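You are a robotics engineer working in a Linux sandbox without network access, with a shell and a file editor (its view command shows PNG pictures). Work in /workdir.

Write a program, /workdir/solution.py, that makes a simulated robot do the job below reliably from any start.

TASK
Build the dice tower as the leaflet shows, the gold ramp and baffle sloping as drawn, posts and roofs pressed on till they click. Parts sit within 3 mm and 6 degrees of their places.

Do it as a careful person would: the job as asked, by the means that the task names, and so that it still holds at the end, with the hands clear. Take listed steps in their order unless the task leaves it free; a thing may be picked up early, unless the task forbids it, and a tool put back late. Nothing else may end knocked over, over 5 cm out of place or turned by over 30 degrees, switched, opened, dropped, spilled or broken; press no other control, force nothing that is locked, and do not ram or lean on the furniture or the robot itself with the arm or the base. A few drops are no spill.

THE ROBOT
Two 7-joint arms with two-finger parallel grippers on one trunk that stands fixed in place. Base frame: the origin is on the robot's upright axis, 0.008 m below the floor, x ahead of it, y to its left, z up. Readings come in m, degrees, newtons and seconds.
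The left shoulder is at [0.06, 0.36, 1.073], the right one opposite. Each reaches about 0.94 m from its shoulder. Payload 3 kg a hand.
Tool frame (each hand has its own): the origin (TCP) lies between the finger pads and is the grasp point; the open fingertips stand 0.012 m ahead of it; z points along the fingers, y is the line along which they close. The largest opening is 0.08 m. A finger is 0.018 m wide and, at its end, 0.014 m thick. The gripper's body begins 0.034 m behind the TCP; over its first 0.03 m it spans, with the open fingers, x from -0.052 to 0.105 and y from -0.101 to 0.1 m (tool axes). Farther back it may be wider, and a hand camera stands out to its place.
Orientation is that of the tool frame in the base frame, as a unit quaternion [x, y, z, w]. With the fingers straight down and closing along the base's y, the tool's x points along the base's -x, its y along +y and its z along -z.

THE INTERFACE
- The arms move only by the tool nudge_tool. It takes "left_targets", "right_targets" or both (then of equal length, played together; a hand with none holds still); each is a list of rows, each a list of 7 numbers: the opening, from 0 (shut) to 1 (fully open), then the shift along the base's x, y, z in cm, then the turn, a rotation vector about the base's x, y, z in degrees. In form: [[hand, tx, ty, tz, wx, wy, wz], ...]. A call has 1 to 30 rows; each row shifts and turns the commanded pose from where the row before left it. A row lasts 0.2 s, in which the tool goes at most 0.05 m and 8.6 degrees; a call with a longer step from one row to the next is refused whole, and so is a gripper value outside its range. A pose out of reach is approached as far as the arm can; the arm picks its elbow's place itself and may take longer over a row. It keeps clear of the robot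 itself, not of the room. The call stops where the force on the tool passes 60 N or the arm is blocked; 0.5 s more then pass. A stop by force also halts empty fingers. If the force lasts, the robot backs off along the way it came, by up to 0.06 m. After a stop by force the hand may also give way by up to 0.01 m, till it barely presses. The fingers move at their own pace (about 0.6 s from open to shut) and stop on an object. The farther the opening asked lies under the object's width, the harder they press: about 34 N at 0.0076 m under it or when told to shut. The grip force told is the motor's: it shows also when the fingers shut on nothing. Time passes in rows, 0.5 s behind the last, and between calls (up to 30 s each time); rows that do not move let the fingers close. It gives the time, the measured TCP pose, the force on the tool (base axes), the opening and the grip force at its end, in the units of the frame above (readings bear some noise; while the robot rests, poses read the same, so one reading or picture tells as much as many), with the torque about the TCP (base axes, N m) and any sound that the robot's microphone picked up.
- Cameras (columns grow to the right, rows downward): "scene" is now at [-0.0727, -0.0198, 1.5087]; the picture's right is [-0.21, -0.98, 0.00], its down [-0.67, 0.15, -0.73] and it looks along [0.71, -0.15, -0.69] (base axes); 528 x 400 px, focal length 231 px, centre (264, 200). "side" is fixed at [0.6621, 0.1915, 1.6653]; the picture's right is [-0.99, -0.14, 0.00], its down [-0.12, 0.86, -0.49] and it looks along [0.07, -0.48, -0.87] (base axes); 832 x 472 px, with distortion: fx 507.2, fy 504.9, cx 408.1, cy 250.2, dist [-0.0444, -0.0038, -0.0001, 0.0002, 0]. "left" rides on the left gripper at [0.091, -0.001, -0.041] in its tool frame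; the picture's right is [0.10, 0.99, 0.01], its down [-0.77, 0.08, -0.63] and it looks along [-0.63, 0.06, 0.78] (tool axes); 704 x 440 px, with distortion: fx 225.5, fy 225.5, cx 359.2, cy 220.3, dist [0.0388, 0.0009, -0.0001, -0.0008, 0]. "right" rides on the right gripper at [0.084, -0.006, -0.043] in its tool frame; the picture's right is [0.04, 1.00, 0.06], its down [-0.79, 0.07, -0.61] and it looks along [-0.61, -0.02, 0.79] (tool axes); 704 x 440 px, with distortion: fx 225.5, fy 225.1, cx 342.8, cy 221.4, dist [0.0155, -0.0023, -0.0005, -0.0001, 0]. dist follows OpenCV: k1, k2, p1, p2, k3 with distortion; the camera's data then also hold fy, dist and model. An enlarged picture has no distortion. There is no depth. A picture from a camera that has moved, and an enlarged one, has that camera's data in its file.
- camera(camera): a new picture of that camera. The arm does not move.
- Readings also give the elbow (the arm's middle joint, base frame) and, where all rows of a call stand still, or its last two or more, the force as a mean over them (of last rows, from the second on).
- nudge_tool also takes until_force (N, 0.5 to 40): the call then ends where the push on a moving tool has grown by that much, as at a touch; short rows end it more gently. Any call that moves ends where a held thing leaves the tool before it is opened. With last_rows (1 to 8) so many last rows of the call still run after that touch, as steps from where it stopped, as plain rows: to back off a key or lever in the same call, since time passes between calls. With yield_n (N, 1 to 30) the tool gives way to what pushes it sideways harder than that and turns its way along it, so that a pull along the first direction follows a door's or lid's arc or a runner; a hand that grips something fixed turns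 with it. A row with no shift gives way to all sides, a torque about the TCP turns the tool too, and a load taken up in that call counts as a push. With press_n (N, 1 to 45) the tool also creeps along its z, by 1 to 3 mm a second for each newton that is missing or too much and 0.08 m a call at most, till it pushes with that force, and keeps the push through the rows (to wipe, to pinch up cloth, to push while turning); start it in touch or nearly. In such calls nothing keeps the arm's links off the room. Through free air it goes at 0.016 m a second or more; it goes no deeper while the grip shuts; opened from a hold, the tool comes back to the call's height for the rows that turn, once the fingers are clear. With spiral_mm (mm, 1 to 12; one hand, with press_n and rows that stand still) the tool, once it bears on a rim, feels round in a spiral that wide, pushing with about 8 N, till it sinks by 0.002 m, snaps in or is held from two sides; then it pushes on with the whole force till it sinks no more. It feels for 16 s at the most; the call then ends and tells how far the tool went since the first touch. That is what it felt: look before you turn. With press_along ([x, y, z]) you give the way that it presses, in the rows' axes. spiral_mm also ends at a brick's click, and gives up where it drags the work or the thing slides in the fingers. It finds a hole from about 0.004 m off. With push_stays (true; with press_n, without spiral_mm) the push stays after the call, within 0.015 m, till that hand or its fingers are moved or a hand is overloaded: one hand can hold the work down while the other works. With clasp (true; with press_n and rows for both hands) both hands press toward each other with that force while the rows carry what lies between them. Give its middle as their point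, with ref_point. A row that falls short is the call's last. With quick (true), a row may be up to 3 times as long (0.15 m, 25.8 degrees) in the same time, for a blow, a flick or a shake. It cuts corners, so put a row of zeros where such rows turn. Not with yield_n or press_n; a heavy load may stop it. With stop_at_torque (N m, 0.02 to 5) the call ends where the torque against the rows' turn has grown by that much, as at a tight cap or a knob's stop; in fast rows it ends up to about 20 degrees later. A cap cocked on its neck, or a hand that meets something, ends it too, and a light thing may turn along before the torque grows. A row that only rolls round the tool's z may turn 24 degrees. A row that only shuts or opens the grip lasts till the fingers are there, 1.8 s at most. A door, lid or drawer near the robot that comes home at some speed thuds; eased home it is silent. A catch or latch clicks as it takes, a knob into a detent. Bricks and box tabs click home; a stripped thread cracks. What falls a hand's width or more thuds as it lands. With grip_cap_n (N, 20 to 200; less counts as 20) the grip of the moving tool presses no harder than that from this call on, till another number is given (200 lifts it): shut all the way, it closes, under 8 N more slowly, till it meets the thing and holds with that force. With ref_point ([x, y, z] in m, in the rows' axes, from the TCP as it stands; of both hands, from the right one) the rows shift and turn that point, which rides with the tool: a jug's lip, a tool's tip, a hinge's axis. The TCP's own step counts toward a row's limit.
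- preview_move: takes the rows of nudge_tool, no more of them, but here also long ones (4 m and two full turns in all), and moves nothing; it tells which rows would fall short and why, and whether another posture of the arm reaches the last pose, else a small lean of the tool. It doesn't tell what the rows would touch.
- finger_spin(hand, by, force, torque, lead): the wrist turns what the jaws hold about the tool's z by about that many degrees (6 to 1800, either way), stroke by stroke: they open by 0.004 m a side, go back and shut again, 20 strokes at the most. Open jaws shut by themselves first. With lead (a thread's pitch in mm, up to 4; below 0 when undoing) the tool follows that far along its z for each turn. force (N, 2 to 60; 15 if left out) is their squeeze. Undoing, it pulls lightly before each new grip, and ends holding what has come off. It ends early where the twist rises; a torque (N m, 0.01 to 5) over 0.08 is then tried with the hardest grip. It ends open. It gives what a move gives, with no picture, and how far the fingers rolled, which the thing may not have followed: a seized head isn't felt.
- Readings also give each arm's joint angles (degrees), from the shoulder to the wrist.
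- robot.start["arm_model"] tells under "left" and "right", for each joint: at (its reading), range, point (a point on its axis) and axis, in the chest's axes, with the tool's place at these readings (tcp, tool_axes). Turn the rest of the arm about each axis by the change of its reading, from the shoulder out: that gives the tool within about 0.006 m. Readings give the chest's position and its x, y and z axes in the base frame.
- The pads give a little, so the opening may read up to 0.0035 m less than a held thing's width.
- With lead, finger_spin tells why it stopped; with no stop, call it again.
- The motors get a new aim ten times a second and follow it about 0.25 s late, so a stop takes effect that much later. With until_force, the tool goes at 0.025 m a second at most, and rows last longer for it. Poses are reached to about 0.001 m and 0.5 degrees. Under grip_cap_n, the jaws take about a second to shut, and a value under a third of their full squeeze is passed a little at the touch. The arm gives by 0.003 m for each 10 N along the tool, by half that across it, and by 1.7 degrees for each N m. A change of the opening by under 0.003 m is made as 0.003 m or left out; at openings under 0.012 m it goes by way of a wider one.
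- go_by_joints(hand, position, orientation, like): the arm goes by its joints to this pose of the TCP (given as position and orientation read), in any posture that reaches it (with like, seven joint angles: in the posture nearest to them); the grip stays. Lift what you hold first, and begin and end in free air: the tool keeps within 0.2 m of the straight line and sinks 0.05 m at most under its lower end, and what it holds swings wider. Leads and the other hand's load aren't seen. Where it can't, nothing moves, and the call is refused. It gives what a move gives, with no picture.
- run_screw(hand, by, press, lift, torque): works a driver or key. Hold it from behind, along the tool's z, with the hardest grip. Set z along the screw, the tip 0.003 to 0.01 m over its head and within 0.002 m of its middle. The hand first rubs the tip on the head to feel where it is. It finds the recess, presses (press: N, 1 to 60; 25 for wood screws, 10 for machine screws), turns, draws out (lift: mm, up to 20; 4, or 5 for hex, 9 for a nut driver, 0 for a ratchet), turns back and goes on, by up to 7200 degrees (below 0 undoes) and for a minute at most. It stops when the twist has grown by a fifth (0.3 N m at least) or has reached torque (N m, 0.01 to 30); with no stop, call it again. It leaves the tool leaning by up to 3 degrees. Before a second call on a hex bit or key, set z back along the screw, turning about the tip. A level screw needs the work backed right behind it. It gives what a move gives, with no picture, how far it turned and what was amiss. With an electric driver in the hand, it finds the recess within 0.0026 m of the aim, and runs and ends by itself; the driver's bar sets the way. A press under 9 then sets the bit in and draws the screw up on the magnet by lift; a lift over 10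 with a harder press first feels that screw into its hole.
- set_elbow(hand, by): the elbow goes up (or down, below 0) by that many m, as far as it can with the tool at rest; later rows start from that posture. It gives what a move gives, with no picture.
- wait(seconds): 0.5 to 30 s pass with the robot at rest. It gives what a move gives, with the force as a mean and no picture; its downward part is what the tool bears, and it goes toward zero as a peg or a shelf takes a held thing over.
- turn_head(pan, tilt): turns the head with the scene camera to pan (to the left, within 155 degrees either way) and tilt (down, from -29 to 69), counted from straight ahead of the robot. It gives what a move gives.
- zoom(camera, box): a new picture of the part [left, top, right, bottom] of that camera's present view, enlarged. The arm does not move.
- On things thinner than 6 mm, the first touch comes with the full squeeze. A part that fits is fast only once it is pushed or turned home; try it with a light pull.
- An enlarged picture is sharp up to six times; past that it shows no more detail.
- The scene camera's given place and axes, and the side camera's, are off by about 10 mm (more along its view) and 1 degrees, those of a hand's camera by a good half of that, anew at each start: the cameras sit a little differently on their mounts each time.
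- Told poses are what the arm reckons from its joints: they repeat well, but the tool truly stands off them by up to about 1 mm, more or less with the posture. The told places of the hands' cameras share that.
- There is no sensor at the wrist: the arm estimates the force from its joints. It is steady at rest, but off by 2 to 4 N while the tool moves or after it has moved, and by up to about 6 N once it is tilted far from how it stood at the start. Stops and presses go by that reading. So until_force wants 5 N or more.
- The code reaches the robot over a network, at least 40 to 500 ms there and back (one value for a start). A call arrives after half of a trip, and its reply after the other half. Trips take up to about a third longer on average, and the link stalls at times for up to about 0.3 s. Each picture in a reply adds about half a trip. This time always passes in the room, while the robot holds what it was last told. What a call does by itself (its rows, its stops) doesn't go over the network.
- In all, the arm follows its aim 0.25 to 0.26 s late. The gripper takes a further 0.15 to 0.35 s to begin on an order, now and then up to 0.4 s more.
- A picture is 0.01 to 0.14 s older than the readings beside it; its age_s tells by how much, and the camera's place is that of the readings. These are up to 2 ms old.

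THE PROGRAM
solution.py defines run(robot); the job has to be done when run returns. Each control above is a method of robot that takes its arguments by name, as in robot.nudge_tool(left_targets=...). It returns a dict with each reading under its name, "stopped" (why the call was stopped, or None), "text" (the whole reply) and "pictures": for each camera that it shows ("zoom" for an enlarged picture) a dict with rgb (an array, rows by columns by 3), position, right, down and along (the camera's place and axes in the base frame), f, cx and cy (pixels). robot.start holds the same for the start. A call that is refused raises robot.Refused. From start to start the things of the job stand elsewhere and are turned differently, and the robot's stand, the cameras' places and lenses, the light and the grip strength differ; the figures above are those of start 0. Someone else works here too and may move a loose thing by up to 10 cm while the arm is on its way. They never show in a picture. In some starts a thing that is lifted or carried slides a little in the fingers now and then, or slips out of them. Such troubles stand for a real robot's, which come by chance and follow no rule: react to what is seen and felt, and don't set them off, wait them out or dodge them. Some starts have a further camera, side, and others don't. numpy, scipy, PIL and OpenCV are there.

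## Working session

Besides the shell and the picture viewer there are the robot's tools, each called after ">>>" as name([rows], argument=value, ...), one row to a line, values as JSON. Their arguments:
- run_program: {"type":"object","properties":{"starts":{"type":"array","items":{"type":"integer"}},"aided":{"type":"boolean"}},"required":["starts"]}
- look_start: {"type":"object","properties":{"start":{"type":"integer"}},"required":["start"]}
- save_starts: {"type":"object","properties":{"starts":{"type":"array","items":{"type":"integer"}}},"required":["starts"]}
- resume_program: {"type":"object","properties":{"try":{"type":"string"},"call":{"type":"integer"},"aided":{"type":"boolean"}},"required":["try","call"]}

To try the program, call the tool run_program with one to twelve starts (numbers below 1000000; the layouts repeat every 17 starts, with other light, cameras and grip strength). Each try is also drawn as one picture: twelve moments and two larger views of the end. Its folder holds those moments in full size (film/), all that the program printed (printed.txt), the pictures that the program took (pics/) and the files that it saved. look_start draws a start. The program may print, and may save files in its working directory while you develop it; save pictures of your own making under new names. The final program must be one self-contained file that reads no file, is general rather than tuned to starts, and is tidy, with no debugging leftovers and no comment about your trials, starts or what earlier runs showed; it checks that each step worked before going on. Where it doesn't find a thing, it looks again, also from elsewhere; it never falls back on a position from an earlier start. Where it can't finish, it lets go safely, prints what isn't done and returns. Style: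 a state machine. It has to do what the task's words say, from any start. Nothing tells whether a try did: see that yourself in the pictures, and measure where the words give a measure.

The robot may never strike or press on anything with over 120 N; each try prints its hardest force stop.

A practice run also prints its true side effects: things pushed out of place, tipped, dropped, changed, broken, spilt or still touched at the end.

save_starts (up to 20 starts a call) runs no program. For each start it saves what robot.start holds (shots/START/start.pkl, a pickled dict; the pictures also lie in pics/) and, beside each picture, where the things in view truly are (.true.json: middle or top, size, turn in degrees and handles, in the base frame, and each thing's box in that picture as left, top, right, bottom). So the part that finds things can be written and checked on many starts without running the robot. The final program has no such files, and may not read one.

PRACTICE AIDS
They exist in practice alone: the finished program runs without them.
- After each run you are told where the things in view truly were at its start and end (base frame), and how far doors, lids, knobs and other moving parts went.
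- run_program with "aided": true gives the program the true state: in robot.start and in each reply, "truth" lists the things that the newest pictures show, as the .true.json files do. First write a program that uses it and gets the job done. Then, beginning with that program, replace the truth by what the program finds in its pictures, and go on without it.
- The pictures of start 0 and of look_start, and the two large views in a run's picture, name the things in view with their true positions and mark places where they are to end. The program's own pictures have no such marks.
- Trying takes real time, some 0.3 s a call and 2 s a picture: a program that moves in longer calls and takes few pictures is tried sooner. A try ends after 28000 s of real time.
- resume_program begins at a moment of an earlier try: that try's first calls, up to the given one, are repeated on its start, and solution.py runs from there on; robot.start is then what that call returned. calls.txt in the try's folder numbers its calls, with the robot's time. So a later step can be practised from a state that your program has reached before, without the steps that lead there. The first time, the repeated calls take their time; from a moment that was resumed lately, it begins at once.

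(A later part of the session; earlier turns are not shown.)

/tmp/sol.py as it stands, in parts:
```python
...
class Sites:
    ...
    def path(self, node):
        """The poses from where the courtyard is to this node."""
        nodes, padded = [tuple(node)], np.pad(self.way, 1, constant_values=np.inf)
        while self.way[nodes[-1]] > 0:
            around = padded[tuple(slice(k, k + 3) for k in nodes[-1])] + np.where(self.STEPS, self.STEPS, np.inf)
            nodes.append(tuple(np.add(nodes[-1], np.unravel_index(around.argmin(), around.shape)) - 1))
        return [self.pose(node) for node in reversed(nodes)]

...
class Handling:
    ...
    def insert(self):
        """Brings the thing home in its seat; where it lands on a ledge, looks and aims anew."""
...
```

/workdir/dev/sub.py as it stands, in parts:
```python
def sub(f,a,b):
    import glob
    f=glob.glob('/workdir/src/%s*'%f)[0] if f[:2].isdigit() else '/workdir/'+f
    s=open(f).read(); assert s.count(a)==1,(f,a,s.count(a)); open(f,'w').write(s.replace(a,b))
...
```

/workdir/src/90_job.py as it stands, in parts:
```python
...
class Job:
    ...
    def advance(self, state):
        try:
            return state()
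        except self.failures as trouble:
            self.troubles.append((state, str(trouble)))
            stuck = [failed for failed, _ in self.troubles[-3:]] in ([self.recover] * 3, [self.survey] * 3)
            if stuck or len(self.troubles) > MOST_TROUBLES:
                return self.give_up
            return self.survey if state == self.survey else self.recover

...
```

```bash
cd /workdir && cat src/80_handling*; cat dev/hooks.py dev/run_job.py dev/run_drop.py dev/resume.sh dev/sub.py dev/lg.sh
```

```text
# ---------------------------------------------------------------- handling

AS_GRIPPED = (0.3, 0.12, 0.25, 0.08, 0.2, 0)
SLID = (2, 0.12, 2, 0.08, 2, 0)
NEAR_SEAT = (1.5, 1.5, 1, 0.05, 0.05, 0.7)
PADS = shift(z=PAD_MIDDLE)
JIGGLE_N = 20
NUDGES = np.zeros((3, 3)), ring(0.9, 0, sides=4), ring(1.8, 0, sides=6)


class Handling:
    """One arm at work on one move. Held is the thing's pose in the tool's frame, and origin where it was lifted."""

    def __init__(self, crew, move):
        self.crew, self.table, self.move = crew, crew.table, move
        self.arm, self.thing, self.grip = move.arm, move.thing, move.grip
        self.gripped = self.held = self.origin = None
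        self.arm.clicked = False

    @property
    def goal(self):
        return self.table.courtyard.pose @ self.move.goal if self.move.seat else self.move.goal

    def sight(self, thing):
        if not self.crew.sight(self.arm, thing):
            raise Trouble(f'the {thing.kind.name} is not where it was')

    def steer(self, goal, point, tolerance):
        """Nudges the hand till a point, given in its frame, is over where the goal has it."""
        for gain in (1, 0.7, 0.6, 0.5, 0.4):
            pose = self.arm.pose
            at = carry(pose, point)
            off, twist = carry(goal, point) - at, turn_between(pose, goal)
            if length(off * [1, 1, 0.3]) < tolerance and length(twist) < 2 * tolerance:
                return
            gain = 1 if length(off) > 2 else gain
            self.arm.glide(shift(*gain * off) @ about(at, turn(*gain * 0.75 * twist)) @ pose, 4)

    def approach(self):
        """Brings the fingertips just over the thing and above the grip, looking on the way."""
        arm, thing, grip = self.arm, self.thing, self.grip.pose
        self.crew.travel(arm, self.crew.cruising(thing.pose @ grip))
        self.sight(thing)
        closing = (thing.pose @ grip)[:3, 1] * bool(self.grip.width)
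        above = (UP - closing * closing[2]) / (1 - closing[2] ** 2)
        clear = thing.corners[:, 2].max() - carry(thing.pose @ grip, FINGER.corners)[:, 2].min()
        if not arm.glide(shift(*above * (clear + 12)) @ thing.pose @ grip):
            raise Trouble(f'something is in the way to the {thing.kind.name}')
        self.sight(thing)
        self.steer(shift(*above * (clear + 4)) @ thing.pose @ grip, place_of(PADS), 0.8)

    def grasp(self):
        arm, thing, grip = self.arm, self.thing, self.grip
        arm.opening = grip.opening
        self.approach()
        tool = thing.pose @ grip.pose
        if not arm.glide(shift(z=-5 * grip.shallow) @ tool, 3, until_force=TOUCH_N) and arm.pose[2, 3] > tool[2, 3] + 2:
            raise Trouble(f'the fingers touch something on the way down to the {thing.kind.name}')
        if grip.shallow:
            arm.rise(0.5)
        else:
            self.steer(tool, place_of(PADS), 0.5)
        arm.set_fingers(0)
        astray = inverse(arm.pose) @ tool
        self.held = self.gripped = (shift(astray[0, 3], 0, astray[2, 3]) @ turn(y=turn_between(np.eye(4), astray)[1])
                                    @ inverse(grip.pose))
        self.feel()

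    def feel(self):
        """Makes sure that the thing is still between the fingers."""
        self.thing.pose = self.arm.pose @ self.held
        if not -6 < self.arm.width - self.grip.width < 2.5 or self.arm.width < 1:
            raise Trouble(f'the fingers do not hold the {self.thing.kind.name}')

    def take(self):
        """Grips the thing and draws it out of what it may stand in."""
        self.grasp()
        self.origin, self.thing.rack = self.thing.pose, None
        out = self.origin[:3, 2] if tilt_of(self.origin) < 25 else UP
        self.arm.glide(shift(*20 * out) @ self.arm.pose, 4)
        self.feel()

    def let_go(self):
        arm = self.arm
        if self.held is not None:
            self.thing.pose, self.held, self.origin = arm.pose @ self.held, None, None
            arm.set_fingers(self.grip.opening)
        gap = self.crew.cruising(arm.pose)[2, 3] - arm.pose[2, 3]
        arm.rise(12, 4)
        arm.rise(max(gap - 12, 0))

    def tool_for(self, target, height=0.0):
        return shift(z=height) @ target @ inverse(self.held)

    def see_held(self, views, others=(), doubt=0.2):
        """Sees how the thing sits in the fingers.

        One camera leaves much open, so it counts as gripped, or as slid down,
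        unless another pose shows a share of its edges that is larger by doubt.
        """
        self.held = self.gripped
        self.feel()
        pairs, pads = pairs_of([self.thing]), self.arm.pose @ PADS
        downs = np.array([way * depth for way in (-UP, pads[:3, 2]) for depth in range(2, 25)])
        anywhere = grid(span(14, 1), [0], span(20, 1)) @ pads[:3, :3].T
        swings = [turn(*angle * pads[:3, 1]) for angle in span(24, 1.5)]
        found = [refit(pairs, views, others, pads, AS_GRIPPED)]
        for twists, shifts, spread, handicap in (([np.eye(4)], downs, AS_GRIPPED, 0.03), (swings, anywhere, SLID, doubt)):
            guesses = sweep(pairs, views, (), place_of(pads), twists, shifts, 1.2, 3)
            change, share = fits(pairs, views, others, pads, spread, guesses, (1.4, 1.0, 0.6, 0.4))[0]
            found.append((change, share - handicap))
        self.held = inverse(self.arm.pose) @ max(found, key=lambda fit: fit[1])[0] @ self.thing.pose
        self.feel()

    def travel(self, target):
        """Carries the thing to above a pose. Returns whether the arm got there."""
        load = [carry(self.held, self.thing.kind.shape.corners)]
        return self.crew.travel(self.arm, self.crew.cruising(self.tool_for(target), load), load)

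    def carry_over(self):
        """Carries the thing to above its goal, and sees how it sits in the fingers."""
        thing, arrived = self.thing, self.travel(self.goal)
        self.feel()
        if not arrived:
            raise Trouble(f'the arm does not get through with the {thing.kind.name}')
        self.see_held([self.arm.look([thing.corners, thing.corners - [0, 0, 12]])])

    def aim(self, doubt):
        """From just above it, sees the seat and the thing in the same pictures. Returns the pose to aim for."""
        arm, thing, tower = self.arm, self.thing, pairs_of(self.table.tower)
        self.feel()
        foot = thing.corners[thing.corners[:, 2] < thing.corners[:, 2].min() + 12]
        views = [arm.look(corners_of([thing, *self.table.tower]), 5), arm.look([foot, foot - [0, 0, 20]], 10)]
        self.see_held(views, tower, doubt)
        mouth = shift(z=self.move.seat.ledges[0]) @ self.goal
        return refit(tower, views, pairs_of([thing]), mouth, NEAR_SEAT)[0] @ self.goal

    def lowest_hold(self):
        """How near its seat the fingers can bring the thing."""
        terrain, slide = Terrain(self.table.all_but(self.thing), self.table.level), self.move.seat.slide
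        rises = terrain.rises(self.arm, self.tool_for(self.goal), self.grip.opening)
        return max(rises[rises <= slide], default=slide)

    def height_over(self, target):
        self.feel()
        return self.thing.pose[2, 3] - target[2, 3]

    def lower(self, target, height):
        """Lowers the thing to this height over the target, or till it touches. Returns the height that it got to."""
        self.arm.rise(height - self.height_over(target), 2, until_force=TOUCH_N)
        return self.height_over(target)

    def jiggle(self):
        """Works the thing past a tight mouth, in small circles under a light push."""
        pose, foot = self.arm.pose, place_of(self.thing.pose)
        circles = [*ring(0.6, 0, sides=4), *ring(1.2, 0, sides=8), np.zeros(3)]
        self.arm.follow([shift(*offset - 0.6 * row * UP) @ about(foot, turn(z=0.8 * np.sin(row))) @ pose
                         for row, offset in enumerate(circles)], until_force=JIGGLE_N)

    def press(self):
        """Presses the thing down, harder each time, till it clicks."""
        arm = self.arm
        for force, step in ((18, 2), (28, 2), (40, 2), (40, 4)):
            if not arm.clicked:
                arm.rise(-force, step, until_force=force)
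        return arm.clicked

    def insert(self):
        """Brings the thing home in its seat; where it lands on a ledge, looks and aims anew."""
        arm, seat = self.arm, self.move.seat
        for nudges in NUDGES:
            self.carry_over()
            self.sight(self.table.courtyard)
            low, arm.clicked = self.lowest_hold(), False
            end = low if seat.slide else -6
            for nudge, doubt in zip(nudges, itertools.cycle((0.2, 0.2, 0.03))):
                arm.glide(self.tool_for(self.goal, seat.ledges[0] + 8), 8)
                target = shift(*nudge) @ self.aim(doubt)
                self.steer(self.tool_for(target, seat.ledges[0] + 2.5), place_of(self.held), 0.3)
                if max(low + 1, seat.ledges[-1] / 2) < self.lower(target, end) < seat.ledges[-1] + 3:
                    self.jiggle()
                    self.lower(target, end)
                inside = self.height_over(target) < max(5, (low + seat.ledges[-1]) / 2)
                if (arm.clicked or inside and self.press()) if seat.clicks else inside:
                    return
        raise Trouble(f'the {self.thing.kind.name} does not go into its seat')

    def touch_down(self, target):
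        """Lowers the thing from above a pose till it is borne."""
        if self.arm.glide(self.tool_for(target, 18), until_force=2 * TOUCH_N):
            self.steer(self.tool_for(target, 15), place_of(self.held), 0.6)
            self.arm.rise(-22, 2, until_force=TOUCH_N)

    def set_down(self):
        self.carry_over()
        self.touch_down(self.goal)
        self.let_go()
        self.thing.pose = self.goal

    def withdraw(self):
        """Puts what the hand still holds back, or else down where it is, and gets clear."""
        if self.origin is not None and self.arm.width > 1:
            if self.travel(self.origin):
                self.touch_down(self.origin)
            elif self.arm.width > 1:
                self.arm.rise(self.table.level - self.arm.pose[2, 3], 4, until_force=TOUCH_N)
        self.let_go()

    def slide(self, path):
        """Slides the courtyard through these poses."""
        arm = self.arm
        self.grasp()
        tools = [arm.pose] + [self.tool_for(pose, 3) for pose in path]
        free = arm.follow(sum((arm.between(a, b, 5, 3) for a, b in zip(tools, tools[1:])), []), until_force=2 * TOUCH_N)
        self.let_go()
        self.table.put_courtyard(shift(*self.thing.pose[:2, 3], path[0][2, 3]) @ turn(z=yaw_of(self.thing.pose)))
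        self.sight(self.thing)
        if not free:
            raise Trouble('the courtyard does not slide all the way')

    def drag(self):
        """Draws the thing over the table with the shut fingers' tips."""
        arm, thing = self.arm, self.thing
        way = shift(*place_of(self.goal) - place_of(thing.pose))
        arm.opening = 0
        self.approach()
        arm.glide(shift(z=-8) @ thing.pose @ self.grip.pose, 2, until_force=TOUCH_N)
        arm.follow([arm.pose] * 5 + arm.between(arm.pose, way @ arm.pose, 4), press_n=9, press_along=[0, 0, -1])
        thing.pose = way @ thing.pose
        self.let_go()
        self.sight(thing)


# ---- development hooks
import pickle, time, traceback, builtins
np.set_printoptions(suppress=True, precision=2, linewidth=200)
_LOG = open('log.txt', 'w'); _T0 = time.time(); _N = [0]; _SAVE = dict(views=[])
def log(*a):
    print('[%3d %4.0fs]' % (_N[0], time.time() - _T0), *a, file=_LOG, flush=True)
def brief(T): return '%s yaw %.1f tilt %.1f' % (place_of(T).round(1), yaw_of(T), tilt_of(T))
class Counting:
    def __init__(s, r): s._r = r; s.start = r.start; s.Refused = r.Refused; s.truth = {}
    def __getattr__(s, n):
        def call(**k):
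            out = getattr(s._r, n)(**k); _N[0] += 1
            side = 'left' if 'left_targets' in k or k.get('camera') == 'left' else 'right'
            _SAVE.setdefault('trace', {})[_N[0]] = (n, side, k, {a: b for a, b in out.items() if a.startswith(side) or a in ('clock', 'stopped')})
            extra = [l for l in out['text'].split('\n') if l and not l.startswith(('stops so far', 'clock', 'left_', 'right_', 'chest', 'head ', 'left joints', 'right joints'))]
            if extra and n != 'zoom': log('   !', ' | '.join(extra)[:330].replace('the commanded pose now lies on the row\'s line, as far along as the tool got', ''))
            if n == 'zoom': _SAVE['truth'] = out.get('truth'); _SAVE['pic'] = out['pictures']['zoom']
            return out
        return call
def spy(owner, name, after):
    f = getattr(owner, name) if owner else globals()[name]
    static = owner and isinstance(owner.__dict__[name], staticmethod)
    def g(*a, **k):
        r = f(*a, **k); after(r, *a, **k); return r
    if owner: setattr(owner, name, staticmethod(g) if static else g)
    else: globals()[name] = g
def _look(v, arm, *a, **k):
    v.n = _N[0]; _SAVE['views'].append(dict(n=v.n, pose=v.pose, tool=arm.pose, width=arm.width, white=arm.white, side=arm.side, truth=_SAVE['truth'], f=v.focal, cx=v.centre[0] + .5, cy=v.centre[1] + .5, told=camera_pose(_SAVE['pic']),
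        jpg=cv2.imencode('.jpg', np.asarray(_SAVE['pic']['rgb'], np.uint8)[..., ::-1], [cv2.IMWRITE_JPEG_QUALITY, 95, cv2.IMWRITE_JPEG_SAMPLING_FACTOR, cv2.IMWRITE_JPEG_SAMPLING_FACTOR_444])[1].tobytes()))
spy(Arm, 'look', _look)
spy(Crew, 'calibrate', lambda r, c, arm: log('calibrated', arm.side, place_of(arm.mount_error), turn_between(np.eye(4), arm.mount_error), arm.white, 'f', arm.lens['f']))
spy(Crew, '_measure_courtyard', lambda r, c, kit, arm, *a: log('court', r, brief(c.table.courtyard.pose), 'scale %.4f level %.2f' % (c.table.kit.scale, c.table.level), place_of(arm.mount_error), turn_between(np.eye(4), arm.mount_error), _SAVE['shares']))
spy(None, 'adjust', lambda r, *a: _SAVE.update(shares=np.array([m.mean() for m in r[1]])))
spy(None, 'fits', lambda r, *a, **k: _SAVE.update(share=np.array([x[1] for x in r]), cm=[]))
spy(None, 'colour_match', lambda r, *a, **k: _SAVE['cm'].append(r))
spy(Crew, '_courtyard_at', lambda r, *a: log('court at', r[0] is not None and brief(r[0]), _SAVE.get('share')))
spy(Crew, '_recognise', lambda r, c, kind, v, g, *a: log('  recognise', kind.name, 'view', v.n, g.mean(0).round(), 'share', _SAVE['share'], 'fill,spill', *np.array(_SAVE['cm']).T, 'FOUND ' + brief(r[0].pose) if r else ''))
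spy(Crew, 'inspect_racks', lambda r, c: [log('  ', w.kind.name, brief(w.pose), np.array(t)) for w, t in r.items()])
spy(Crew, 'find_front', lambda r, c: log('front', brief(c.table.front)))
def dump(crew, name):
    t = crew.table
    seats = sum(t.kit.steps, []) if t else []
    pickle.dump(dict(scale=t.kit.scale, level=t.level, front=t.front, things=[(x.kind.name, x.pose, x.seat and seats.index(x.seat), x.rack and t.things.index(x.rack)) for x in t.things],
        arms=[(a.mount, a.mount_error, a.white, a.opening, {k: v for k, v in a.lens.items() if k != 'rgb'}, a in crew.out) for a in crew.arms]) if t else None, open(name, 'wb'))
def compare(crew, truth):
    for t in truth or []:
        c = np.array(t['centre']) * 1000; key = t['name'].split()[-1]
        mine = [x for x in crew.table.things if x.kind.name.split()[-1] == key]
        if mine:
            m = min(mine, key=lambda x: length(x.middle - c)); d = m.middle - c
            dy = wrap(yaw_of(m.pose) - t['yaw'] - 90, 360 / len(m.kind.turns))
            bad = length(d) > 3 or abs(dy) > 2 or (key == 'wall' and m.kind.name != t['name'])
            log('   truth', t['name'], d.round(1), round(dy, 1), 'tilt', t['tilt'], 'BAD' if bad else '')
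            if bad: print('BAD', t['name'], m.kind.name, d.round(1), round(dy, 1))
def six(T): return np.r_[place_of(T), turn_between(np.eye(4), T)].round(2)
def table_state(crew):
    t = crew.table; seats = sum(t.kit.steps, [])
    return dict(scale=t.kit.scale, level=t.level, front=t.front, things=[(x.kind.name, x.pose, x.seat and seats.index(x.seat), x.rack and t.things.index(x.rack)) for x in t.things])
def restore(crew, d):
    kit = Kit(d['scale']); kinds = {k.name: k for k in vars(kit).values() if isinstance(k, Kind)}; seats = sum(kit.steps, [])
    t = crew.table = Table(kit, d['things'][0][1]); t.level = d['level']; t.front = d['front']
    t.things += [Thing(kinds[n], p, None if s is None else seats[s]) for n, p, s, rk in d['things'][1:]]
    for x, (n, p, s, rk) in zip(t.things, d['things']):
        if rk: x.rack = t.things[rk]
    crew.out = set()
    for a, s in zip(crew.arms, d['arms']):
        a.mount, a.mount_error, a.white, a.opening, lens, out = s; a.lens = dict(lens, rgb=np.zeros((440, 704, 3)))
        if out: crew.out.add(a)
def around(owner, name, before, after):
    f = getattr(owner, name)
    def g(*a, **k):
        b = before(*a, **k)
        try: r = f(*a, **k)
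        except Trouble as e: log('  ', name, 'TROUBLE', e, 'shares', _SAVE.get('share')); raise
        after(b, r, *a, **k); return r
    setattr(owner, name, g)
def vs_truth(thing):
    key = thing.kind.name.split()[-1]
    ts = [t for t in _SAVE.get('truth') or [] if t['name'].split()[-1] == key]
    if not ts: return ''
    t = min(ts, key=lambda t: length(np.array(t['centre']) * 1000 - thing.middle))
    return 'vs truth %s yaw %.1f tilt %s/%.1f' % ((thing.middle - np.array(t['centre']) * 1000).round(1), wrap(yaw_of(thing.pose) - t['yaw'], 90), t['tilt'], tilt_of(thing.pose))
def hyp(): r = _SAVE['refits']; return [r[0], max(r[1:4]), max(r[4:7])] + r[7:]
def _note_table(v, arm, *a, **k):
    c = _SAVE.get('crew')
    if c and c.table: _SAVE['views'][-1]['table'] = table_state(c)
spy(Arm, 'look', _note_table)
spy(None, 'refit', lambda r, *a, **k: _SAVE.setdefault('refits', []).append(round(r[1], 2)))
around(Crew, 'sight', lambda c, arm, t, *a: (t.pose.copy(), _SAVE.update(refits=[]))[0], lambda b, r, c, arm, t, *a: log('  sight' if r else '  UNSEEN', t.kind.name, six(inverse(b) @ t.pose)[[0, 1, 2, 5]], _SAVE['refits'][0], _SAVE['share'][:1], vs_truth(t)))
around(Handling, 'grasp', lambda *a: 0, lambda b, r, h: log('  grasped width %.1f/%.1f' % (h.arm.width, h.grip.width), six(h.held @ h.grip.pose), h.arm.reading('contact_force')))
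spy(None, 'presence', lambda r, *a: _SAVE.setdefault('pres', []).append(round(r, 2)))
around(Crew, 'sees_seated', lambda *a: _SAVE.update(pres=[]), lambda b, r, c, arm, t: log('  seated' if r else '  NOT SEATED', t.kind.name, _SAVE['pres'], vs_truth(t)))
spy(Crew, '_likeliest', lambda r, c, t, *a: log('    likeliest', [(round(m, 2), carry(p, t.kind.shape.middle).round().tolist(), round(tilt_of(p))) for m, p in r[:1]]))
spy(Crew, 'seek', lambda r, c, t, near: log('  SEEK', t.kind.name, near.round(), r and brief(t.pose), vs_truth(t)))
around(Handling, 'carry_over', lambda h, *a: _SAVE.update(refits=[]), lambda b, r, h, *a: log('  in hand', six(h.held @ h.grip.pose), hyp(), 'w %.1f' % h.arm.width, vs_truth(h.thing)))
def _aimed(b, r, h, *a):
    _SAVE['target'] = r; log('  aim: hand', six(h.held @ h.grip.pose), 'tower', six(inverse(h.goal) @ r), hyp(), vs_truth(h.thing))
around(Handling, 'aim', lambda h, *a: _SAVE.update(refits=[]), _aimed)
around(Handling, 'steer', lambda *a: _N[0], lambda b, r, h, goal, p, tol: tol < 0.4 and log('  steered', _N[0] - b, carry(h.arm.pose, p) - carry(goal, p), turn_between(goal, h.arm.pose)))
def _followed(b, r, arm, poses, **k):
    h = _SAVE['job'].handling
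    if k and h and h.held is not None and _SAVE.get('target') is not None:
        log('  ', {a: b for a, b in k.items() if a != 'press_along'}, 'free' if r else 'STOP', 'at', six(inverse(_SAVE['target']) @ arm.pose @ h.held), 'F', arm.reading('contact_force'), 'w %.1f' % arm.width, 'CLICK' if arm.clicked else '')
    elif r and not k and length(place_of(arm.pose) - place_of(poses[-1])) > 5: log('   SHORT', place_of(arm.pose) - place_of(poses[-1]))
around(Arm, 'follow', lambda *a, **k: 0, _followed)
def say(m):
    if not m.arm: return '%s: none %.0f' % (m.thing.kind.name, m.cost)
    return '%s by %s width %.0f lean %+d cost %.1f %s' % (m.thing.kind.name, m.arm.side, m.grip.width, round(np.degrees(np.arcsin(-m.grip.pose[2, 0]))), m.cost, place_of(m.seat.pose).round() if m.seat else 'aside ' + brief(m.goal))
def run(robot):
    robot = Counting(robot); state = None
    if 'RESUME' in globals():
        import base64
        d = pickle.loads(base64.b64decode(RESUME)); robot.start = {**d['start'], **{k: v for k, v in robot.start.items() if k != 'pictures'}}
        for p in robot.start['pictures'].values(): p['rgb'] = np.zeros((440, 704, 3))
    job = _SAVE['job'] = Job(robot); crew = _SAVE['crew'] = job.crew; state = job.survey
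    if 'RESUME' in globals():
        restore(crew, d); _N[0] = d['n']; state = getattr(job, d['state'])
    states = {}
    try:
        while state:
            name = state.__name__
            if name in ('plan', 'choose_site'):
                dump(crew, 'table.pkl'); d = pickle.load(open('table.pkl', 'rb'))
                d.update(n=_N[0], state=name, start={**{k: v for k, v in robot.start.items() if k != 'truth'}, 'pictures': {s: {k: v for k, v in p.items() if k != 'rgb'} for s, p in robot.start['pictures'].items()}}); states[_N[0]] = d
                _SAVE['target'] = None
                if len(crew.table.tower) > globals().get('PARTS', 99): break
            if name not in ('plan', 'check', 'fit'): log(name.upper(), say(job.handling.move) if name in ('take', 'drag') else '')
            n = len(job.troubles); state = job.advance(state)
            if len(job.troubles) > n: log('TROUBLE', job.troubles[-1][1]); print(_N[0], job.troubles[-1][1][4:])
            if 'meddle' in globals(): state = meddle(job, state)
    except Exception as e:
        log(traceback.format_exc()); print(repr(e))
    print('parts', crew.table and len(crew.table.tower) - 1, 'calls', _N[0], 'secs', round(time.time() - _T0))
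    pickle.dump(_SAVE['trace'], open('trace.pkl', 'wb')); pickle.dump(states, open('states.pkl', 'wb')); pickle.dump(_SAVE['views'], open('views.pkl', 'wb'))
def run(robot):
    robot = Counting(robot)
    job = _SAVE['job'] = Job(robot); crew = _SAVE['crew'] = job.crew
    cases = []
    try:
        crew.survey(); t = crew.table; kit = t.kit
        rng = np.random.default_rng(int(t.level * 1000))
        site = Sites(job.planner).best_path()[-1]
        moves = [m for m in job.planner.rehearse(site)]
        near = lambda x: x.middle[0]
        racks = t.loose(kit.wall_rack); posts = sorted(t.loose(kit.post), key=near)
        pick = lambda xs, n: [xs[k] for k in sorted(rng.choice(len(xs), n, replace=False))]
        walls = [pick(t.group(r)[1:], 2) for r in racks]; posts = pick(posts, 3)
        todo = [walls[0][0], walls[1][0], posts[0]] + t.loose(kit.ramp) + pick(t.loose(kit.roof), 2) + posts[1:] + [walls[0][1], walls[1][1]] + t.loose(kit.baffle, kit.crown)
        for thing in todo:
            if time.time() - _T0 > 2700: break
            p = job.planner; kind = thing.kind
            c = p.holds(kind, thing.pose, p.terrain([thing])); m = p.join(thing, c, thing.pose, c)
            if not m.arm: log('no grip', kind.name); continue
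            log('TAKE', kind.name); h = job.handling = Handling(crew, m); arm = m.arm
            try: h.take()
            except Trouble: h.withdraw(); continue
            way = (place_of(site) - thing.middle) * [1, 1, 0] * rng.uniform(0.1, 0.6) if rng.random() < 0.3 else None
            if way is None:
                arm.glide(shift(*rng.uniform(-2.5, 2.5, 2), rng.uniform(20, 70)) @ arm.pose, 28); arm.opening = m.grip.width + 4; arm.rise(75, 25)
            else:
                arm.rise(135, 28); arm.glide(shift(*way * 0.6) @ arm.pose, 28); arm.opening = m.grip.width + 4; arm.glide(shift(*unit(way) * 75) @ arm.pose, 25)
            h.let_go(); n0 = _N[0]
            ok = any(crew.seek(thing, thing.middle + o) for o in [np.zeros(3)])
            cases.append(dict(name=kind.name, index=t.things.index(thing), ok=ok, views=(n0, _N[0]), table=table_state(crew), side=way is not None, site=site, truth=vs_truth(thing)))
            if not ok: t.things.remove(thing)
    except Exception as e:
        log(traceback.format_exc()); print(repr(e))
    print('cases', len(cases), 'calls', _N[0], 'secs', round(time.time() - _T0))
    pickle.dump(cases, open('cases.pkl', 'wb')); pickle.dump(_SAVE['views'], open('views.pkl', 'wb'))
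#!/bin/bash
# usage: resume.sh run call [parts]
cd /workdir
python3 -c "
import pickle,base64
d=pickle.load(open('runs/$1/states.pkl','rb'))[$2]
open('/tmp/resume.py','w').write('RESUME=%r\nPARTS=${3:-99}\n'%base64.b64encode(pickle.dumps(d)))" && dev/build.sh /tmp/resume.py dev/run_job.py
def sub(f,a,b):
    import glob
    f=glob.glob('/workdir/src/%s*'%f)[0] if f[:2].isdigit() else '/workdir/'+f
    s=open(f).read(); assert s.count(a)==1,(f,a,s.count(a)); open(f,'w').write(s.replace(a,b))
def between(f,a,b,new):
    import glob
    f=glob.glob('/workdir/src/%s*'%f)[0] if f[:2].isdigit() else '/workdir/'+f
    s=open(f).read(); i=s.index(a); j=s.index(b,i) if b else len(s)
    open(f,'w').write(s[:i]+new+s[j:])
#!/bin/bash
# lg.sh run from to [grep -v pattern]
awk -v a=$2 -v b=$3 '{s=$0; gsub(/[\[\]]/," ",s); split(s,f," "); if ($0 !~ /^\[/) {if (on) print} else {on=(f[1]+0>=a && f[1]+0<=b); if (on) print}}' /workdir/runs/$1/log.txt | sed -e 's/^\[ *\([0-9]*\) *[0-9]*s\]/\1/; s/  */ /g; s/\[ /[/g; s/ \]/]/g; s/stopped in row \([0-9]*\).*changed[^|]*/row \1/; s/\([0-9]\.[0-9]\)[0-9]\( -\?[0-9]\+\.[0-9]*\)\{0\}\b\(XX\)/\1/g; s/vs truth/T/; s/until_force/uf/' | grep -Ev "${4:-^$}" | cut -c1-200
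```

```bash
cd /workdir && python3 - <<'E'
import sys; sys.path.insert(0,'dev')
from sub import *
sub('90',"""            stuck = [failed for failed, _ in self.troubles[-3:]] in ([self.recover] * 3, [self.survey] * 3)
""","""            lately = [failed for failed, _ in self.troubles[-3:]]
            stuck = state in (self.survey, self.plan, self.recover) and lately == [state] * 3
""")
E
dev/build.sh dev/run_job.py; cat dev/stat.py; cat dev/t_rescue.py; cat dev/off.py; cat dev/cshow.py
```

```text
import ok 2.7
import re,sys,glob
# stat.py runprefix : one line per run: per part: aims, stop heights
for d in sorted(glob.glob('/workdir/runs/%s*'%sys.argv[1]),key=lambda s:int(s.split('start')[1])):
    try: L=open(d+'/log.txt').read()
    except OSError: continue
    out=[]
    for blk in re.split(r'\] TAKE ',L)[1:]:
        m=re.match(r'(\w\w)[\w ]* by (\w)\w+ width (\d+) lean (\S+) cost (\S+) (\S+)',blk)
        if not m: continue
        hs=[float(x.split()[2]) for x in re.findall(r"until_force': \d+\} \w+ at \[([^\]]*)\]",blk)]
        tag=m[1]+('e' if int(m[3])>55 else '')+m[2].upper()+(m[4] if m[4]!='+0' else '')
        out.append(tag+('>aside' if m[6]=='aside' else ':'+'/'.join('%.0f'%h if abs(h)>9 else '%.1f'%h for h in hs[:5]))+('!' if 'TROUBLE' in blk else ''))
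    print(d.split('/')[-1][4:],' '.join(out))
_args=__import__('sys').argv[1:]; __import__('sys').argv[1:]=[]
exec(open('/workdir/dev/t_site.py').read())
C=pickle.load(open('/workdir/dev/cases.pkl','rb'))
def scene(k):
    c=C[k]; first=[x for x in C if x['run']==c['run']][0]
    now=table_from(c['table']); x0=now.things[c['index']]
    M=metas(c['run']); n=max(n for n in M if n<first['views'][0]); t=table_from(M[n]['table'])
    prev=table_from(M[max(n for n in M if n<c['views'][0])]['table']); was=prev.things[c['index']]
    x=min(t.loose(x0.kind),key=lambda y:length(y.middle-was.middle)); home=x.middle; x.pose,x.rack,x.stray=x0.pose,None,True
    pts=carry(x.pose,x.kind.shape.points); sh=t.kit.courtyard.shape
    if min(sh.distance(carry(inverse(p),pts)).min() for p in (c['site'],t.courtyard.pose))>2: t.put_courtyard(c['site'])
    for r in t.loose(t.kit.roof):
        if r is not x and sh.distance(carry(inverse(t.courtyard.pose),[r.middle]))[0]<15: r.pose=shift(0,-260)@r.pose
    while t.open_seats()[0].kind is not x.kind: t.put_in(t.loose(t.open_seats()[0].kind)[0],t.open_seats()[0])
    for y in sorted(t.loose(x.kind),key=lambda y:y.middle[0]):
        if y is not x and y.middle[0]<home[0]-5:
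            t.put_in(y,min(t.open_seats(),key=lambda s:-(t.courtyard.pose@s.pose)[0,3]))
    return t,x
def rescue(t,x):
    out=[]
    for _ in range(12):
        if x.seat: return out
        m=next((m for m in Planner(arms,t).proposals() if m.arm),None)
        if m is None: break
        out.append(('*' if m.thing is x else '')+say(m)[0 if m.thing.kind is not x.kind else 3:]+('' if m.seat else '>drag' if not m.grip.width else '>%.0f'%tilt_of(m.goal)))
        m.thing.rack=None
        if m.seat: t.put_in(m.thing,m.seat)
        else:
            m.thing.pose=m.goal
            if 1<tilt_of(m.goal)<45:
                ax=m.goal[:3,2]; p=about(m.thing.middle,turn(*unit(np.cross(ax,UP))*tilt_of(m.goal)))@m.goal; m.thing.pose=settled(m.thing.kind.shape,shift(z=t.level-p[2,3])@p,t.level)
    return out+['STUCK']
for k in ([k for k in range(len(C)) if C[k]['ok'] and k%2==int(_args[1])] if _args[:1]==['half'] else map(int,_args)):
    t,x=scene(k); t0=time.time()
    if tilt_of(x.pose)<3 and _args[0]=='half': continue
    head='%d %s t%.0f h%.0f r%.0f:'%(k,x.kind.name[:2],tilt_of(x.pose),x.middle[2]-t.level,min(length((x.middle-a.shoulder)[:2]) for a in arms))
    print(head,*[s for s in rescue(t,x) if s[0] in '*S' or '>' in s],'%.0fs'%(time.time()-t0),flush=True)
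import os
os.environ.setdefault('OMP_NUM_THREADS','1'); os.environ.setdefault('OPENBLAS_NUM_THREADS','1')
import sys,glob,pickle,time,json
sys.path.insert(0,'/workdir/dev')
import numpy as np, cv2
from tools import load_pic, tile
from PIL import Image
np.set_printoptions(suppress=True, precision=2, linewidth=200)
for _f in sorted(glob.glob('/workdir/src/*.py')): exec(compile(open(_f).read(),_f,'exec'),globals())
def rundir(r): return r if r.startswith('/') else '/workdir/runs/'+r
def metas(r): return {m['n']:m for m in pickle.load(open(rundir(r)+'/views.pkl','rb'))}
def picfile(r,n): return glob.glob(rundir(r)+'/pics/%03d_*.png'%n)[0]
def view_of(r,n,M=None):
    m=(M or metas(r))[n]; p=dict(m,rgb=np.ascontiguousarray(cv2.imdecode(np.frombuffer(m['jpg'],np.uint8),1)[...,::-1]))
    v=View(p,m['pose'],fingers_at(m['tool'],m['width']),m['white']); v.n=n; v.meta=m; v.rgb=p['rgb']; return v
def table_of(r,name='table.pkl'):
    d=pickle.load(open(rundir(r)+'/'+name,'rb')); return table_from(d)
_kits={}
def table_from(d):
    if d['scale'] not in _kits: _kits[d['scale']]=Kit(d['scale'])
    kit=_kits[d['scale']]; kinds={k.name:k for k in vars(kit).values() if isinstance(k,Kind)}; seats=sum(kit.steps,[])
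    t=Table(kit,d['things'][0][1]); t.level=d['level']; t.front=d['front']
    t.things+= [Thing(kinds[n],p,None if s is None else seats[s]) for n,p,s,rk in d['things'][1:]]
    for x,(n,p,s,rk) in zip(t.things,d['things']):
        if rk and rk is not True: x.rack=t.things[rk]
    t.saved=d
    return t
def draw(v,pairs=(),others=(),col=(255,0,0),im=None):
    im=(v.rgb.copy() if im is None else im)
    if pairs:
        P,_=edges_of(pairs,v,others,most=5000)
        for u in v.project(P):
            cv2.circle(im,(int(round(u[0]*8)),int(round(u[1]*8))),4,col,-1,cv2.LINE_AA,3)
    cv2.putText(im,str(v.n),(3,14),0,.5,(255,255,0),1)
    return im
class _R: start=pickle.load(open('/workdir/shots/0/start.pkl','rb'))
def fake_arms(): return [Arm(_R,'right'),Arm(_R,'left')]
def layout(n): return table_from(pickle.load(open('/workdir/dev/tables/%d.pkl'%n,'rb')))
def say(m):
    if not m.arm: return '%s:%s'%(m.thing.kind.name[:2],'BLOCKED' if m.cost>=BLOCKED else 'relay%.0f'%m.cost)
    lean=np.degrees(np.arcsin(-m.grip.pose[2,0]))
    return '%s:%s%s%+d/%.0f'%(m.thing.kind.name[:2],m.arm.side[0].upper(),'e' if m.grip.width>55 else '',round(lean),m.cost)
def topmap(t,extra=(),k=0.7,label=''):
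    im=np.full((int(560*k),int(1400*k),3),235,np.uint8)
    f=lambda P:np.c_[(520-P[:,1])*k,(1020-P[:,0])*k].round().astype(np.int32)
    col={'red':(200,30,30),'blue':(40,70,180),'green':(60,150,160),'warm':(220,180,80)}
    for x in t.things:
        for s in x.kind.shape.solids:
            c=(90,90,90) if 'wall' in x.kind.name and 'rack' not in x.kind.name else col[x.kind.colour]
            h=cv2.convexHull(f(carry(x.pose,s))); cv2.fillConvexPoly(im,h,c); cv2.polylines(im,[h],True,(0,0,0),1)
        if x.kind.name=='ramp': cv2.line(im,*map(tuple,f(carry(x.pose,[(17,-25,0),(17,25,0)])).tolist()),(0,0,0),2)
    for p,c in extra: cv2.polylines(im,[f(carry(p,rectangle(-146,56,-56,56)*t.kit.scale)),f(carry(p,rectangle(-56,56,-56,56)*t.kit.scale))],True,c,1)
    if t.front is not None: cv2.polylines(im,[f(carry(t.front,[(0,-900,0),(0,900,0)]))],False,(0,0,0),1)
    for y in (360,-360):
        for r in (740,790,870): cv2.polylines(im,[f(ring(r,0,60,y,200))],True,(170,170,170),1)
    cv2.putText(im,label,(5,20),0,.7,(0,0,0),2)
    return im
def shown(r,ns,cols=3,out='/tmp/v.png',overlay=True,k=1.0):
    M=metas(r); ims=[]
    for n in ns:
        v=view_of(r,n,M); t=table_from(M[n]['table']) if 'table' in M[n] and overlay else None
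        im=draw(v,pairs_of(t.things) if t else ())
        ims.append(cv2.resize(im,None,fx=k,fy=k,interpolation=cv2.INTER_AREA))
    tile(ims,cols,out)
exec(open('/workdir/dev/off.py').read())
C=pickle.load(open('/workdir/dev/cases.pkl','rb'))
ims=[]
for k in map(int,sys.argv[1:]):
    c=C[k]; M=metas(c['run']); ns=[n for n in M if c['views'][0]<n<=c['views'][1]]; v=view_of(c['run'],ns[2],M)
    t=table_from(c['table']); x=t.things[c['index']]; im=draw(v,pairs_of([x]),pairs_of(t.all_but(x))); u=v.project(x.middle)
    im=cv2.getRectSubPix(im,(280,220),tuple(map(float,u)))[::-1,::-1].copy(); cv2.putText(im,'%d %s'%(k,c['name']),(3,14),0,.5,(255,255,0),1); ims.append(im)
tile(ims,5,'/tmp/v.png')
```

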